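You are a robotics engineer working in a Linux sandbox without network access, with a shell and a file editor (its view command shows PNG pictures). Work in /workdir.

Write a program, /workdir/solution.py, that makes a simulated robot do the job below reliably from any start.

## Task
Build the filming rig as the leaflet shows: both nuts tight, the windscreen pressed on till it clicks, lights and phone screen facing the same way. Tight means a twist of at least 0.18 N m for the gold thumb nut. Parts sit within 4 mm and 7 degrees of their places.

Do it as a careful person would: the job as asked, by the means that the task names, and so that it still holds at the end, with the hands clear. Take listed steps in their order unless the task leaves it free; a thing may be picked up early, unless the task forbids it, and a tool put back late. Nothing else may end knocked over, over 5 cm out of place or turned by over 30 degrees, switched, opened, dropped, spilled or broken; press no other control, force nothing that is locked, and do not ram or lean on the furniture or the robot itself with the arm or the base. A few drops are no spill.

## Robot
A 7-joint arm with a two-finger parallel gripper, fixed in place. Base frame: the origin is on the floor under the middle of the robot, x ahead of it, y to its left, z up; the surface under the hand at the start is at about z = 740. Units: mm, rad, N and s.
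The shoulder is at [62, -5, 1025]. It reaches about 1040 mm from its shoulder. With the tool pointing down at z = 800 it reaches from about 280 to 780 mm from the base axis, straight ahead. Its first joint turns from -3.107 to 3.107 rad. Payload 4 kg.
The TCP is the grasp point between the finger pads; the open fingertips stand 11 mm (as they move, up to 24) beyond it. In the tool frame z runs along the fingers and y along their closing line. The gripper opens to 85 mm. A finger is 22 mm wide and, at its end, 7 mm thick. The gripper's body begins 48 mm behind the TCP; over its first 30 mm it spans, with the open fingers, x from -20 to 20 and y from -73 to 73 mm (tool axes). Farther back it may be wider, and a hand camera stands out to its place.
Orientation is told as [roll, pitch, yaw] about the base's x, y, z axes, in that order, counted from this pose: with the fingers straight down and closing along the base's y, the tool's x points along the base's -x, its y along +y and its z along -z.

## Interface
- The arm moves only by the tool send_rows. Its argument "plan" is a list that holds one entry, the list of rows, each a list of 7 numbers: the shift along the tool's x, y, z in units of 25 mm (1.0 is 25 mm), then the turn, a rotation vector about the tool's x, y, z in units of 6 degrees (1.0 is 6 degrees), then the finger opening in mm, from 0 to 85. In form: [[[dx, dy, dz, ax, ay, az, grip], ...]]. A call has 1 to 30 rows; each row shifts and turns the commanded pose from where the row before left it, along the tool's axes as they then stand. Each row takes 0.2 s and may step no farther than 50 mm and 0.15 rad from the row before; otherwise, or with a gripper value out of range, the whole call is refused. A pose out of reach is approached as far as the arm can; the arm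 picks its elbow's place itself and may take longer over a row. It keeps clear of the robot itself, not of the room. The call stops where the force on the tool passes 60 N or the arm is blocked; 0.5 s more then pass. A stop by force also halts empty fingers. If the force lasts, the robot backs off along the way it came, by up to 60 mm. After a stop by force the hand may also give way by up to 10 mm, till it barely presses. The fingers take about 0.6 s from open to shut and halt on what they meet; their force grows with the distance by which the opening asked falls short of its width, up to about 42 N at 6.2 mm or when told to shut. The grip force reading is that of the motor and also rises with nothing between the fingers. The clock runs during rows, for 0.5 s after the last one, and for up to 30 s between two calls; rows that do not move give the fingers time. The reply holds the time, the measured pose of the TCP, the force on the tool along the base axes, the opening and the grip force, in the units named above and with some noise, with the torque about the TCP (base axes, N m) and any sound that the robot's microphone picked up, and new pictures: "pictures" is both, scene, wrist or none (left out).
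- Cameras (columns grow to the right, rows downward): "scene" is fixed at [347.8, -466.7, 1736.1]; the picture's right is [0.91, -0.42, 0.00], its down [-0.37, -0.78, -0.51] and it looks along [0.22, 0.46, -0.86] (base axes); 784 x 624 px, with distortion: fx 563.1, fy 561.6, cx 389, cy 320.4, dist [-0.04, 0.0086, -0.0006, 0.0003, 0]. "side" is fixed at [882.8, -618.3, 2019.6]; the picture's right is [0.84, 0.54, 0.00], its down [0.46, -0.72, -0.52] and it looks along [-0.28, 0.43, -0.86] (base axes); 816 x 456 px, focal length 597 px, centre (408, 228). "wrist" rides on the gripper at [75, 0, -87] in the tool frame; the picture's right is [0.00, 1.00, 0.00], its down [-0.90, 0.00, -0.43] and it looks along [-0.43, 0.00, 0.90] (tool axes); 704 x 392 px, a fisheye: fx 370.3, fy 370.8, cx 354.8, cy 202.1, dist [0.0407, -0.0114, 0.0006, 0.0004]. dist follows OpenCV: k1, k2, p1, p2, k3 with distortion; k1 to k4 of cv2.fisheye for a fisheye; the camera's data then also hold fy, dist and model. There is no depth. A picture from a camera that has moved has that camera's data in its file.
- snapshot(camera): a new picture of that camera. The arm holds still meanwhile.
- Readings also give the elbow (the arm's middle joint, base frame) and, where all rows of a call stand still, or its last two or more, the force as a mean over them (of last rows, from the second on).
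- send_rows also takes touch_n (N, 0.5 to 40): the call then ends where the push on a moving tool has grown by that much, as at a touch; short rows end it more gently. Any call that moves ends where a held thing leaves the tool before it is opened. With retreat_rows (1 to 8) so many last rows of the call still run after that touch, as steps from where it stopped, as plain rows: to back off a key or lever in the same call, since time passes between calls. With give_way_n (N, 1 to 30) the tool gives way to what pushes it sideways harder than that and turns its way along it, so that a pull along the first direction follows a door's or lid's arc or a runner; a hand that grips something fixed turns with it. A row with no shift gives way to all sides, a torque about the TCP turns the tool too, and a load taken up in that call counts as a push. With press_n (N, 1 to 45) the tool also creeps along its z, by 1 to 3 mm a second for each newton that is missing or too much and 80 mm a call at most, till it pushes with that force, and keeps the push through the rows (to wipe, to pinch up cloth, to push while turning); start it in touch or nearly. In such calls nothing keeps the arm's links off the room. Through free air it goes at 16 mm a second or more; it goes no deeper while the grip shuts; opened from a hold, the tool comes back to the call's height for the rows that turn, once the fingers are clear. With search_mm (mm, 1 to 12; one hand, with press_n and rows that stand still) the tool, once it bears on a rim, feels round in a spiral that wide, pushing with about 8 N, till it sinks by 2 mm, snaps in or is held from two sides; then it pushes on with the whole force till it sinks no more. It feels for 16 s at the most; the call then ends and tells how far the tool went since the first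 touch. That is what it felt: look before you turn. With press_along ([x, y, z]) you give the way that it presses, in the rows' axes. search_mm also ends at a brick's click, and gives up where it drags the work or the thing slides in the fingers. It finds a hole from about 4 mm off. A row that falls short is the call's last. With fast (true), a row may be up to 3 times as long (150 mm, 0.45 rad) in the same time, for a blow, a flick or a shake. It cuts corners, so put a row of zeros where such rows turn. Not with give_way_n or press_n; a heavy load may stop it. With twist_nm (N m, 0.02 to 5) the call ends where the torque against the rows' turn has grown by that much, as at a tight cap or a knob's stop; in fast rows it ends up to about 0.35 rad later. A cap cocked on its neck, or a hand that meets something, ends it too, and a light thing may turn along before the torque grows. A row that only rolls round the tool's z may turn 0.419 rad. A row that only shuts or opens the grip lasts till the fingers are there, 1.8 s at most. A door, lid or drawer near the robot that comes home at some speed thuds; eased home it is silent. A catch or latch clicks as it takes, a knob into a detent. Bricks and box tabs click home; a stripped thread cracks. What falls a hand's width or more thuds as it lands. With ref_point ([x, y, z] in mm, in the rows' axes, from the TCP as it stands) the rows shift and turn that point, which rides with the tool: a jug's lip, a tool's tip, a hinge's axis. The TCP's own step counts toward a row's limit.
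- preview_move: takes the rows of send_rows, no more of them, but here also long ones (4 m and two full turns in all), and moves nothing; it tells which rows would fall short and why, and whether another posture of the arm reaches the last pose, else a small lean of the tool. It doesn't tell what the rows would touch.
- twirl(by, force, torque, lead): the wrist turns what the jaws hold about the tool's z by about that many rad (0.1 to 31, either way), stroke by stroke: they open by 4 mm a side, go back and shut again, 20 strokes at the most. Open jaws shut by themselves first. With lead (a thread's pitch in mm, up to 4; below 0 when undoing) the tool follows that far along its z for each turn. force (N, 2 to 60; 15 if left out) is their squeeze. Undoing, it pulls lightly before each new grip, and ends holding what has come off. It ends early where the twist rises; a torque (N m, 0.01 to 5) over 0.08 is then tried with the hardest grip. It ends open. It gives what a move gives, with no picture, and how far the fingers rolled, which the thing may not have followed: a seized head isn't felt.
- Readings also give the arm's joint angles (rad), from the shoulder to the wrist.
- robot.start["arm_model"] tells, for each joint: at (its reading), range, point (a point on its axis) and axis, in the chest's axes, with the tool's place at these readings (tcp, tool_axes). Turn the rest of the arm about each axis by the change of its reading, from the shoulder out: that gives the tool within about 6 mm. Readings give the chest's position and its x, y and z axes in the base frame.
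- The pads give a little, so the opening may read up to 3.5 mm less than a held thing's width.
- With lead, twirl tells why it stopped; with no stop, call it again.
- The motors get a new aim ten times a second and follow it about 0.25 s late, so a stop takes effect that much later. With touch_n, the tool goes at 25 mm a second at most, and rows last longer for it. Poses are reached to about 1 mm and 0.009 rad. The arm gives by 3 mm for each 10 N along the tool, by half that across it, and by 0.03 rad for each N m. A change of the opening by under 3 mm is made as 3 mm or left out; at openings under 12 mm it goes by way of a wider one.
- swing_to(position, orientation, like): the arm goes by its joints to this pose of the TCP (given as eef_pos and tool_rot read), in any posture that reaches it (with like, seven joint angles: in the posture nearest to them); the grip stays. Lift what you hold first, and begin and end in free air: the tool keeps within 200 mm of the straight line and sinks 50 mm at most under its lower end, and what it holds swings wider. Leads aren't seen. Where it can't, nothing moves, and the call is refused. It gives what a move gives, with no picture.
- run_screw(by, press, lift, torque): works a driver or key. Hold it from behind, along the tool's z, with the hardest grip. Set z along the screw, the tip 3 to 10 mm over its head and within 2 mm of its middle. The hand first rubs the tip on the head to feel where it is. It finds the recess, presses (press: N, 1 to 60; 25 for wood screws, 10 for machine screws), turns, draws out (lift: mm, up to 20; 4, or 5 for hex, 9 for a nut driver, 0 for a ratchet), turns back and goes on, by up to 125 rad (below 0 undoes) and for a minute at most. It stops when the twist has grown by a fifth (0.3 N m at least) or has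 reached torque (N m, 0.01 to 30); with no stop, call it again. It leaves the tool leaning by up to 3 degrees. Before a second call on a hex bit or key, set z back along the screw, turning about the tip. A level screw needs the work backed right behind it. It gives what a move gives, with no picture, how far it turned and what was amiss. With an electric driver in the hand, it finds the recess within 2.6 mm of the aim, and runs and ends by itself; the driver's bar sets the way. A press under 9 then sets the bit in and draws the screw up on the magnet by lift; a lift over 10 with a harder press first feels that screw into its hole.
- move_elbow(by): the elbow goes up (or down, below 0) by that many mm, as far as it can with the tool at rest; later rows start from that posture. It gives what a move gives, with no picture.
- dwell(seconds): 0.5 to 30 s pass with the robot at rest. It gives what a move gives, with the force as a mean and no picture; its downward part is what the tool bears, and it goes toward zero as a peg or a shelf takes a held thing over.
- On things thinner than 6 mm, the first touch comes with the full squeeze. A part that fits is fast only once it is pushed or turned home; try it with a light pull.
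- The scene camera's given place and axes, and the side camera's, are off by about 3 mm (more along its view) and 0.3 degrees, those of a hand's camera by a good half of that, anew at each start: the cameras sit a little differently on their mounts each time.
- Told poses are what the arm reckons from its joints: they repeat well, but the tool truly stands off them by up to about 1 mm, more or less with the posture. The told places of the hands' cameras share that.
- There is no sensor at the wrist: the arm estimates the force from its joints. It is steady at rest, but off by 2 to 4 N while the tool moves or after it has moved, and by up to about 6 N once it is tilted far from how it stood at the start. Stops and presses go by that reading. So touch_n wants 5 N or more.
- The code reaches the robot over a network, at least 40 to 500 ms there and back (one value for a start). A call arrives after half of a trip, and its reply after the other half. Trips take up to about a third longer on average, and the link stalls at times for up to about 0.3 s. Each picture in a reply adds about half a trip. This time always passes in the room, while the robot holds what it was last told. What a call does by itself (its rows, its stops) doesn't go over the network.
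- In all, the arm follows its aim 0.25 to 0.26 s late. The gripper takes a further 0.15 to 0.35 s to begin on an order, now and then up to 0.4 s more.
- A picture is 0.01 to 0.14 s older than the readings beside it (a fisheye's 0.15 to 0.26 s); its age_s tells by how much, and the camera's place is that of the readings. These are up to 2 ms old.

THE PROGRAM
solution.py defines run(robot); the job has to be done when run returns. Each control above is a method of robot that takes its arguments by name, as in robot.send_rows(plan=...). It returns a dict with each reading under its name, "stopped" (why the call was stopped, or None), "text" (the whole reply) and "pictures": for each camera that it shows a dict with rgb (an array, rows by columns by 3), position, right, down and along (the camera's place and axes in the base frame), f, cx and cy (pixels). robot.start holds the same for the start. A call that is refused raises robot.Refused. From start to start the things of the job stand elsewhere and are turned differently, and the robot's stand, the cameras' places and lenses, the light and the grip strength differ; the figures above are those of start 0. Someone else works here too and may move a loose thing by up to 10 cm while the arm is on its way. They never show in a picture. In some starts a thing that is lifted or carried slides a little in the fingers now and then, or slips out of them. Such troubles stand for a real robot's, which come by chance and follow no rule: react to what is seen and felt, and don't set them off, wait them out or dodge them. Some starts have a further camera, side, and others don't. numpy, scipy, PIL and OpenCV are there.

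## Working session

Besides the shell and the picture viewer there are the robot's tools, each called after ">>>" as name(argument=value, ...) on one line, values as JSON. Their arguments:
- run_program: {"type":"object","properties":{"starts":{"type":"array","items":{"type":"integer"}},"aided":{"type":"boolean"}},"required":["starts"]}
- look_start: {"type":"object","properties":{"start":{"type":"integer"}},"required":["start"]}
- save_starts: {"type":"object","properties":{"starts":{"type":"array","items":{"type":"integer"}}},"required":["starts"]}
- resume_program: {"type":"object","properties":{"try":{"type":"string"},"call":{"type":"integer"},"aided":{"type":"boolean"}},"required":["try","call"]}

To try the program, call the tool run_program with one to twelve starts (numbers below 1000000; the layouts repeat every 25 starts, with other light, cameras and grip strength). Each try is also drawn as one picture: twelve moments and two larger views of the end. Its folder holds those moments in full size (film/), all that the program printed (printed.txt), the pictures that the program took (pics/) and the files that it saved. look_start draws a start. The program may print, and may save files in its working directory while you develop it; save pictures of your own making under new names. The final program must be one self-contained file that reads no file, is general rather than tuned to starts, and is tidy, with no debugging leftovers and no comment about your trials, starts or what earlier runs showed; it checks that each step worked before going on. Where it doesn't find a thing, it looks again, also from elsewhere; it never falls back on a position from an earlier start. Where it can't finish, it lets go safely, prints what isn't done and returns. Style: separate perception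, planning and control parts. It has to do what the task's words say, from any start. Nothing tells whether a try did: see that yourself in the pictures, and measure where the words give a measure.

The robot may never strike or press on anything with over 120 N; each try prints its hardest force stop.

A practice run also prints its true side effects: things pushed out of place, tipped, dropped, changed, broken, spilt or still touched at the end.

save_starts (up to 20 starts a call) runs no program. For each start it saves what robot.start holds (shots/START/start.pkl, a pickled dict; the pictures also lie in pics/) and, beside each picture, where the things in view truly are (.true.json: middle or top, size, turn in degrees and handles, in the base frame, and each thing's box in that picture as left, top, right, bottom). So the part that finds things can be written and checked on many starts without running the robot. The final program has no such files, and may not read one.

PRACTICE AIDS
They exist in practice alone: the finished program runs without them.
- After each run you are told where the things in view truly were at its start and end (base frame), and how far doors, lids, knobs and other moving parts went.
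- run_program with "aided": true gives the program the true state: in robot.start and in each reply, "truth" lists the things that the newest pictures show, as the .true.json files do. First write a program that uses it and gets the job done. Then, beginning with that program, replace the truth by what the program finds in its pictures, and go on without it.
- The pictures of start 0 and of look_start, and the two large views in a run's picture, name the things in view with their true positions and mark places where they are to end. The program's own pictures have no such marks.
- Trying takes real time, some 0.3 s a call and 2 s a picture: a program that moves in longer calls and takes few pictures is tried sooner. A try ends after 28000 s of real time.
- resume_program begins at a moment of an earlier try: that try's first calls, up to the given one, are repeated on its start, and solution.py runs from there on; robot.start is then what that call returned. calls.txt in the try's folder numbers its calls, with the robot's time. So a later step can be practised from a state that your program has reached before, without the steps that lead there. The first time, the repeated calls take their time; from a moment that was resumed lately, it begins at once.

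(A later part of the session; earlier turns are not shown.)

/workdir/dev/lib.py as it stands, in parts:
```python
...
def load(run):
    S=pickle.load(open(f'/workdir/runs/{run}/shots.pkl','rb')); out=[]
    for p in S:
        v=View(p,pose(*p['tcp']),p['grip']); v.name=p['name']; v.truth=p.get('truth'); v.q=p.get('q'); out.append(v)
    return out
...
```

View /workdir/start0/pics/000_scene.png

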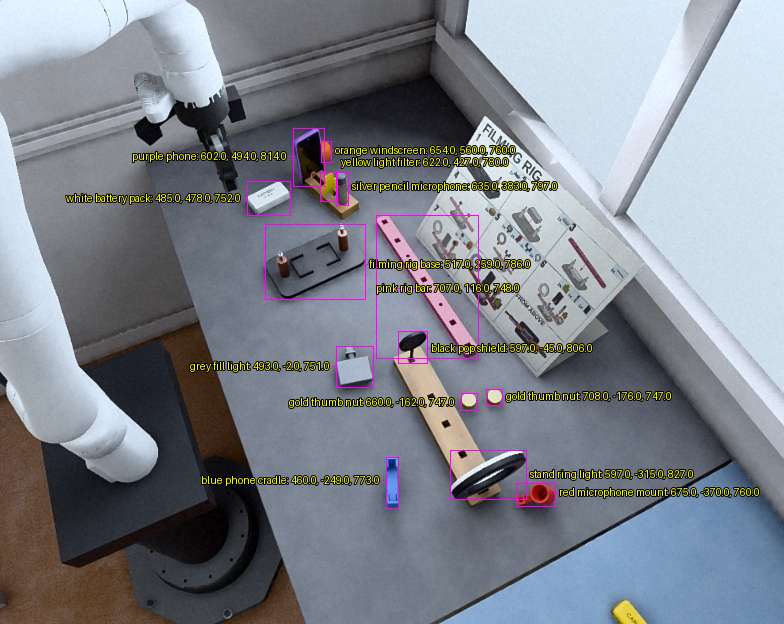

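```bash
cd /workdir; cat dev/lib.py dev/det.py dev/mont.py; ls runs/010_start12 runs/010_start12/film; cat runs/010_start12/calls.txt | head; python3 -c "
import pickle
S=pickle.load(open('runs/010_start12/shots.pkl','rb'))
for t in S[0]['truth']: print(t)
d=pickle.load(open('shots/0/start.pkl','rb')); print(d.keys()); print(d['text'])
"
```

```text
import glob,pickle,sys,inspect,json,time
sys.path.insert(0,'/workdir/dev')
from mont import mont
for f in sorted(glob.glob('/workdir/src/*.py')): exec(compile(open(f).read(),f,'exec'))
np.set_printoptions(precision=2,suppress=True,linewidth=170)
def load(run):
    S=pickle.load(open(f'/workdir/runs/{run}/shots.pkl','rb')); out=[]
    for p in S:
        v=View(p,pose(*p['tcp']),p['grip']); v.name=p['name']; v.truth=p.get('truth'); v.q=p.get('q'); out.append(v)
    return out
def overlay(v,items,scale=3,pad=15,crop=True,size=None):
    P=[]
    for shape,T in items:
        p=apply(T,shape.contours(apply(inv(T),v.eye))[0]); P.append(v.project(p))
    P=np.vstack(P); P=P[v.inside(P,0)]
    if crop and len(P): lo=np.maximum(P.min(0)-pad,0).astype(int); hi=np.minimum(P.max(0)+pad,v.size).astype(int)
    else: lo=np.array([0,0]);hi=v.size
    if size: scale=size/max(hi-lo)
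    im=cv2.resize(v.rgb[lo[1]:hi[1],lo[0]:hi[0]],None,fx=scale,fy=scale,interpolation=cv2.INTER_CUBIC)
    for p in (P-lo+.5)*scale-.5: cv2.circle(im,(int(p[0]*16),int(p[1]*16)),14,(0,255,0),-1,cv2.LINE_AA,4)
    return np.ascontiguousarray(im[::-1,::-1]) if v.fisheye else im
def rectify(v,T,o,ex,ey,xr,yr,ppm=8,grid=5):
    xs=np.arange(xr[0],xr[1],1/ppm);ys=np.arange(yr[1],yr[0],-1/ppm)
    P=np.asarray(o,float)+xs[None,:,None]*ex+ys[:,None,None]*ey
    im=cv2.remap(v.rgb,v.project(apply(T,P)).astype(np.float32),None,cv2.INTER_CUBIC)
    for x in range(int(np.ceil(xr[0]/grid))*grid,int(xr[1]),grid):
        for y in range(int(np.ceil(yr[0]/grid))*grid,int(yr[1]),grid):
            c=(int(round((x-xr[0])*ppm)),int(round((yr[1]-y)*ppm)))
            cv2.circle(im,c,2 if x%(2*grid)==0 and y%(2*grid)==0 else 1,(0,200,0),-1)
        if x%(2*grid)==0: cv2.putText(im,str(x),(int((x-xr[0])*ppm)-10,12),0,.4,(0,130,0),1)
    for y in range(int(np.ceil(yr[0]/grid/2))*2*grid,int(yr[1]),2*grid): cv2.putText(im,str(y),(0,int((yr[1]-y)*ppm)+4),0,.4,(0,130,0),1)
    return im
def flat(x,y,z,yaw): return pose((x,y,z),turn(Z*yaw*DEG))
class Ob:
    def __init__(s,fn,T,views,free='',st=None,**P):
        s.fn=fn;s.T=T;s.T0=T;s.views=views;s.P={k:float(p.default) for k,p in inspect.signature(fn).parameters.items()};s.P.update(P);s.P0=dict(s.P)
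        s.free=list(s.P) if free=='*' else free.split(); s.st=springs((20,20,.3),(.003,.003,.2)) if st is None else st
def bundle(obs,he=None,fit_he=True,vs=(0.3,0.001),reaches=(7,5,4,3,2,2,2),psig=1.0,verbose=True):
    views=list({id(v):v for o in obs for v in o.views}.values())
    he=np.zeros(6) if he is None else np.array(he,float); vd={id(v):np.zeros(6) for v in views}
    n=6; vi={}
    for v in views: vi[id(v)]=n;n+=6
    for o in obs: o.i=n;n+=6+len(o.free)
    tw=lambda t:pose(t[:3],turn(t[3:]))
    for reach in reaches:
        for v in views: v.frame=v.told@tw(he)@tw(vd[id(v)]); v.cache.pop('hand',None)
        K=np.zeros((n,n));st=np.zeros(n);C=[];G=[];W=[]
        K[:6,:6]=springs(2.,.006) if fit_he else springs(1e-4,1e-7); st[:6]=he if fit_he else 0
        for v in views: i=vi[id(v)];K[i:i+6,i:i+6]=springs(*vs);st[i:i+6]=vd[id(v)]
        for o in obs:
            sh=o.fn(**o.P);o.shape=sh; i=o.i;K[i:i+6,i:i+6]=o.st; st[i:i+6]=np.r_[o.T[:3,3]-o.T0[:3,3],rotvec_of(o.T[:3,:3]@o.T0[:3,:3].T)]
            alt=[]
            for j,k in enumerate(o.free):
                K[i+6+j,i+6+j]=psig**-2; st[i+6+j]=o.P[k]-o.P0[k]; alt.append(o.fn(**{**o.P,k:o.P[k]+1e-4}))
            o.sc=[]
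            for v in o.views:
                m=match_edges(v,sh,o.T,reach,own_hand=getattr(o,'own',False))
                if not m: continue
                c=np.zeros((len(m.gap),n)); c[:,i:i+6]=twist_columns(m,o.T[:3,3])
                cc=-twist_columns(m,v.eye); Rc=v.frame[:3,:3]; cc=np.hstack([cc[:,:3]@Rc,cc[:,3:]@Rc]); c[:,:6]=cc; c[:,vi[id(v)]:vi[id(v)]+6]=cc
                e=apply(inv(o.T),v.eye); p0=sh.all_contours(e)[0]
                for j,a in enumerate(alt):
                    p1=a.all_contours(e)[0]
                    if len(p1)==len(p0): c[:,i+6+j]=(((p1-p0)[m.number]/1e-4)@o.T[:3,:3].T*m.slope).sum(1)
                C.append(c);G.append(m.gap);W.append(m.weight*m.trust); o.sc.append((m.weight*m.trust*np.exp(-.5*(m.gap/.8)**2)).sum()/m.weight.sum())
        step,N=robust_step(np.vstack(C),np.concatenate(G),np.concatenate(W),.4*reach,K,st)
        he+=step[:6]
        for v in views: vd[id(v)]+=step[vi[id(v)]:vi[id(v)]+6]
        for o in obs:
            o.T=twisted(o.T,step[o.i:o.i+6],o.T[:3,3])
            for j,k in enumerate(o.free): o.P[k]+=step[o.i+6+j]
    sg=np.sqrt(np.diag(np.linalg.inv(N)))
    for v in views: v.frame=v.told@tw(he)@tw(vd[id(v)]); v.d=vd[id(v)]
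    if verbose:
        print('he',he[:3],he[3:]/DEG,'sig',sg[:3],sg[3:6]/DEG,'view rms',np.sqrt((np.array(list(vd.values()))**2).mean(0))*[1,1,1,57,57,57])
        for o in obs:
            o.shape=o.fn(**o.P)
            print(o.fn.__name__,o.T[:3,3],Rotation.from_matrix(o.T[:3,:3]).as_euler('xyz',degrees=True),'score',np.array(o.sc))
            if o.free: print('    ',', '.join(f'{k}={o.P[k]:.2f}'+('?' if sg[o.i+6+j]>.3 else '') for j,k in enumerate(o.free)))
    return he
exec(open('/workdir/dev/lib.py').read())
NAMES={'base':'rig base','battery':'battery','bar':'rig bar','thumb nut':'nut','ring light':'ring light','phone cradle':'cradle','fill light':'fill','microphone mount':'mount','light filter':'filter','microphone':'pencil','phone':'purple phone','pop shield':'pop','windscreen':'windscreen','leaflet':'rig leaflet','peg block':'peg block','slotted block':'slotted','table':'xxx'}
def truths(V):
    T={}
    for v in V:
        for t in v.truth or []: T[(t['name'],round(t['centre'][0]/20),round(t['centre'][1]/20))]=t
    return list(T.values())
def err(kind,frame,T):
    c=apply(frame,kind.middle); ts=[t for t in T if NAMES[kind.name] in t['name']]
    if not ts: return '?'
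    t=min(ts,key=lambda t:norm(t['centre']-c)); tilt=math.degrees(math.acos(min(1,frame[2,2])))
    yaw=math.degrees(math.atan2(frame[1,0],frame[0,0])); per=360/(kind.turns or 1e3)
    e=(norm(t['centre']-c),(yaw-t['yaw']+per/2)%per-per/2,tilt-t['tilt'])
    return ' e%.1f y%.0f t%.0f'%e if max(map(abs,e))>(6 if kind is LEAFLET else 3.7) else ''
if __name__=='__main__':
  for run in sys.argv[1:]:
    A=load(run);T=truths(A);V=[v for v in A if v.fisheye];t0=time.time()
    M=calibrate(V)
    found=[];known=lambda:Solids.union([k.shape.solids.moved(f) for k,f in found])
    c=np.mean([v.eye for v in V],0);c=SHOULDER+unit((c-SHOULDER)*(1,1,0))*600
    f=search(TABLE,Field(V,c-1100,c+1100,8,Solids()),Solids(),lambda p:norm(p-c[:2])<400);table=f.frame
    print('  table',f.frame[:3,3],round(f.score,2),round(f.colour,2),end=' ')
    on=lambda p:(np.abs((p-table[:2,3])@table[:2,:2])<(600,400)).all(1)
    P=apply(table,TABLE.skin);lo,hi=P.min(0),P.max(0);out=[]
    for kinds,cell,pad in (([BAR,PEG_BLOCK,SLOTTED_BLOCK,RING_LIGHT,POP_SHIELD,PHONE,FILTER,MICROPHONE,BASE,LEAFLET],4,200),([CRADLE,MOUNT,WINDSCREEN,NUT,NUT,BATTERY,FILL_LIGHT],2.5,40)):
        F=Field(V,lo-pad,hi+pad,cell,known())
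        for k in kinds:
            t1=time.time();K=known()
            free=lambda p:on(p)&((K.distances(np.c_[p,np.full(len(p),745)]).min(1)>3) if len(K) else True)
            f=search_stores(k,dict(found),V,K) if any(s[0] is k for s in STORES) else search(k,F,K,free)
            if k is SLOTTED_BLOCK:
                th=[Thing(*x) for x in found]+[Thing(k,f.frame)];M=calibrate(V,th);found[:]=[(t.kind,t.frame) for t in th[:-1]];f.frame=th[-1].frame;print(run,M[:3,3],rotvec_of(M[:3,:3])/DEG)
            if k is FILL_LIGHT and rating(f)<.45: f=max(f,search(k,F,K,free,True),key=rating)
            found.append((k,f.frame));(rating(f)<.42 or 'e' in err(k,f.frame,T)) and out.append('%s %.0f/%.0f%s'%(k.name.replace('microphone ','').replace('phone ','')[:4],100*f.score,100*f.colour,err(k,f.frame,T)))
    print('  '+' | '.join(out),'total %.0fs'%(time.time()-t0))
    pickle.dump(([(k.name,f) for k,f in found],table,M),open(f'/workdir/tmp/det_{run}.pkl','wb'))
import sys,pickle,numpy as np,cv2
def mont(ims,cols,fn='/workdir/tmp/m.png',scale=1):
    ims=[cv2.resize(i,None,fx=scale,fy=scale,interpolation=cv2.INTER_CUBIC if scale>1 else cv2.INTER_AREA) for i in ims]
    h=max(i.shape[0] for i in ims);w=max(i.shape[1] for i in ims)
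    rows=(len(ims)+cols-1)//cols
    o=np.zeros((rows*h,cols*w,3),np.uint8)
    for k,i in enumerate(ims):
        if i.ndim==2:i=np.dstack([i]*3)
        o[k//cols*h:k//cols*h+i.shape[0],k%cols*w:k%cols*w+i.shape[1]]=i
    cv2.imwrite(fn,o[...,::-1])
if __name__=='__main__':
    S=pickle.load(open(sys.argv[1]+'/shots.pkl','rb'))
    idx=eval(sys.argv[2]);cols=int(sys.argv[3]);sc=float(sys.argv[4]) if len(sys.argv)>4 else 1
    ims=[]
    for i in idx:
        im=np.ascontiguousarray(S[i]['rgb'][::-1,::-1]) if S[i].get('model')=='fisheye' else S[i]['rgb'].copy()
        cv2.putText(im,f"{i} {S[i].get('name','')}",(5,15),0,0.5,(0,160,0),1)
        ims.append(im)
    mont(ims,cols,scale=sc)
runs/010_start12:
calls.txt
film
film.png
pics
printed.txt
shots.pkl
solution.py

runs/010_start12/film:
00_0s.png
01_7s.png
02_7s.png
03_13s.png
04_20s.png
05_26s.png
06_26s.png
07_31s.png
08_37s.png
09_38s.png
10_38s.png
11_38s.png
1 7.2 s swing_to
2 8.3 s send_rows
3 10.3 s swing_to
4 12.1 s send_rows
5 13.2 s send_rows
6 15.2 s swing_to
7 16.8 s send_rows
8 17.8 s send_rows
9 19.9 s swing_to
10 21.7 s send_rows
{'name': 'filming rig base', 'centre': [616.0, 61.0, 786.0], 'size': [200.0, 110.0, 91.0], 'yaw': -83.0, 'tilt': 0, 'foot_top_z': [740.0, 831.0]}
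{'name': 'white battery pack', 'centre': [830.0, 315.0, 752.0], 'size': [90.0, 46.0, 24.0], 'yaw': 15.0, 'tilt': 0, 'foot_top_z': [740.0, 764.0]}
{'name': 'pink rig bar', 'centre': [737.0, 110.0, 748.0], 'size': [390.0, 30.0, 16.0], 'yaw': 88.0, 'tilt': 0, 'foot_top_z': [740.0, 756.0]}
{'name': 'stand ring light', 'centre': [654.0, -364.0, 827.0], 'size': [130.0, 20.0, 161.0], 'yaw': -179.0, 'tilt': 0, 'foot_top_z': [747.0, 908.0]}
{'name': 'blue phone cradle', 'centre': [759.0, -284.0, 773.0], 'size': [77.0, 20.0, 67.0], 'yaw': 120.0, 'tilt': 0, 'foot_top_z': [740.0, 807.0]}
{'name': 'grey fill light', 'centre': [455.0, -28.0, 751.0], 'size': [62.0, 22.0, 81.0], 'yaw': 157.0, 'tilt': 90, 'foot_top_z': [740.0, 761.0]}
{'name': 'red microphone mount', 'centre': [436.0, -147.0, 760.0], 'size': [32.0, 64.0, 61.0], 'yaw': 57.0, 'tilt': 32, 'foot_top_z': [717.0, 802.0]}
{'name': 'black pop shield', 'centre': [650.0, -94.0, 806.0], 'size': [54.0, 12.0, 117.0], 'yaw': -179.0, 'tilt': 0, 'foot_top_z': [748.0, 865.0]}
{'name': 'purple phone', 'centre': [532.0, 328.0, 814.0], 'size': [68.0, 9.0, 136.0], 'yaw': -32.0, 'tilt': 0, 'foot_top_z': [746.0, 882.0]}
{'name': 'yellow light filter', 'centre': [495.0, 269.0, 780.0], 'size': [54.0, 3.0, 68.0], 'yaw': -32.0, 'tilt': 0, 'foot_top_z': [746.0, 814.0]}
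{'name': 'silver pencil microphone', 'centre': [471.0, 230.0, 797.0], 'size': [22.0, 22.0, 102.0], 'yaw': -32.0, 'tilt': 0, 'foot_top_z': [746.0, 848.0]}
{'name': 'gold thumb nut', 'centre': [543.0, -138.0, 747.0], 'size': [28.0, 28.0, 15.0], 'yaw': 15.0, 'tilt': 0, 'foot_top_z': [740.0, 755.0]}
{'name': 'gold thumb nut', 'centre': [450.0, 77.0, 747.0], 'size': [28.0, 28.0, 15.0], 'yaw': 147.0, 'tilt': 0, 'foot_top_z': [740.0, 755.0]}
{'name': 'orange windscreen', 'centre': [691.0, 549.0, 760.0], 'size': [40.0, 40.0, 40.0], 'yaw': -156.0, 'tilt': 0, 'foot_top_z': [740.0, 780.0]}
{'name': 'slotted block', 'centre': [500.0, 277.0, 752.0], 'size': [162.0, 52.0, 24.0], 'yaw': 58.0, 'tilt': 0, 'foot_top_z': [740.0, 764.0]}
dict_keys(['stopped', 'text', 'time', 'eef_pos', 'tool_rot', 'ft_force', 'ft_torque', 'grip_width', 'grip_force', 'joint angles', 'elbow', 'chest position', 'chest axes', 'pictures', 'arm_model'])
time: 0.0
eef_pos: [392.3, 239.4, 1100.7]
tool_rot: [0.0, 0.002, 0.0]
ft_force: [0.0, 0.0, 0.0]
ft_torque: [0.0, 0.0, 0.0]
grip_width: 85.2
grip_force: 0.1
joint angles: [0.319, 0.258, -0.408, 1.405, 0.101, 1.501, 2.419]
elbow: [161.9, 26.8, 1432.0]
chest position: [-0.1, 0.0, 1024.9]
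chest axes: [[1.0, 0.0, 0.0], [0.0, 1.0, 0.0], [0.0, 0.0, 1.0]]
```

```bash
cd /workdir; ls runs/010_start12/pics | head -8; cat runs/010_start12/pics/*2_wrist.json | head -c 600; df -h . | tail -1; python3 - <<'E'
import pickle,cv2,glob,numpy as np
S=pickle.load(open('runs/010_start12/shots.pkl','rb'))
print([s['name'] for s in S], [k for k in S[3]])
for f in sorted(glob.glob('runs/010_start12/pics/*.png')):
    im=cv2.imread(f)[...,::-1]; print(f,[i for i,s in enumerate(S) if s['rgb'].shape==im.shape and (s['rgb']==im).all()])
E
grep -h -i -B1 -A3 "mean" runs/00*/printed.txt | head -30
```

```text
000_scene.json
000_scene.png
000_side.json
000_side.png
000_wrist.json
000_wrist.png
003_wrist.json
003_wrist.png
/dev/vda        252G  1.9G   80G   3% /
['scene', 'wrist', 'side', 'survey', 'survey', 'survey', 'survey', 'survey', 'survey', 'survey', 'survey', 'scene', 'side'] ['position', 'right', 'down', 'along', 'f', 'cx', 'cy', 'fy', 'dist', 'model', 'age_s', 'rgb', 'name', 'tcp', 'grip', 'truth', 'q', 'eef', 'rot']
runs/010_start12/pics/000_scene.png [0]
runs/010_start12/pics/000_side.png [2]
runs/010_start12/pics/000_wrist.png [1]
runs/010_start12/pics/003_wrist.png [3]
runs/010_start12/pics/006_wrist.png [4]
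runs/010_start12/pics/010_wrist.png [5]
runs/010_start12/pics/014_wrist.png [6]
runs/010_start12/pics/018_wrist.png [7]
runs/010_start12/pics/020_wrist.png [8]
runs/010_start12/pics/023_wrist.png [9]
runs/010_start12/pics/026_wrist.png [10]
runs/010_start12/pics/027_scene.png [11]
runs/010_start12/pics/028_side.png [12]
ft_force: [2.7, -2.2, -13.7]
mean force: [2.86, -2.19, -13.82]
ft_torque: [-0.12, 0.12, -0.34]
grip_width: 20.0
grip_force: 44.3cat: 'runs/010_start12/pics/*2_wrist.json': No such file or directory
```

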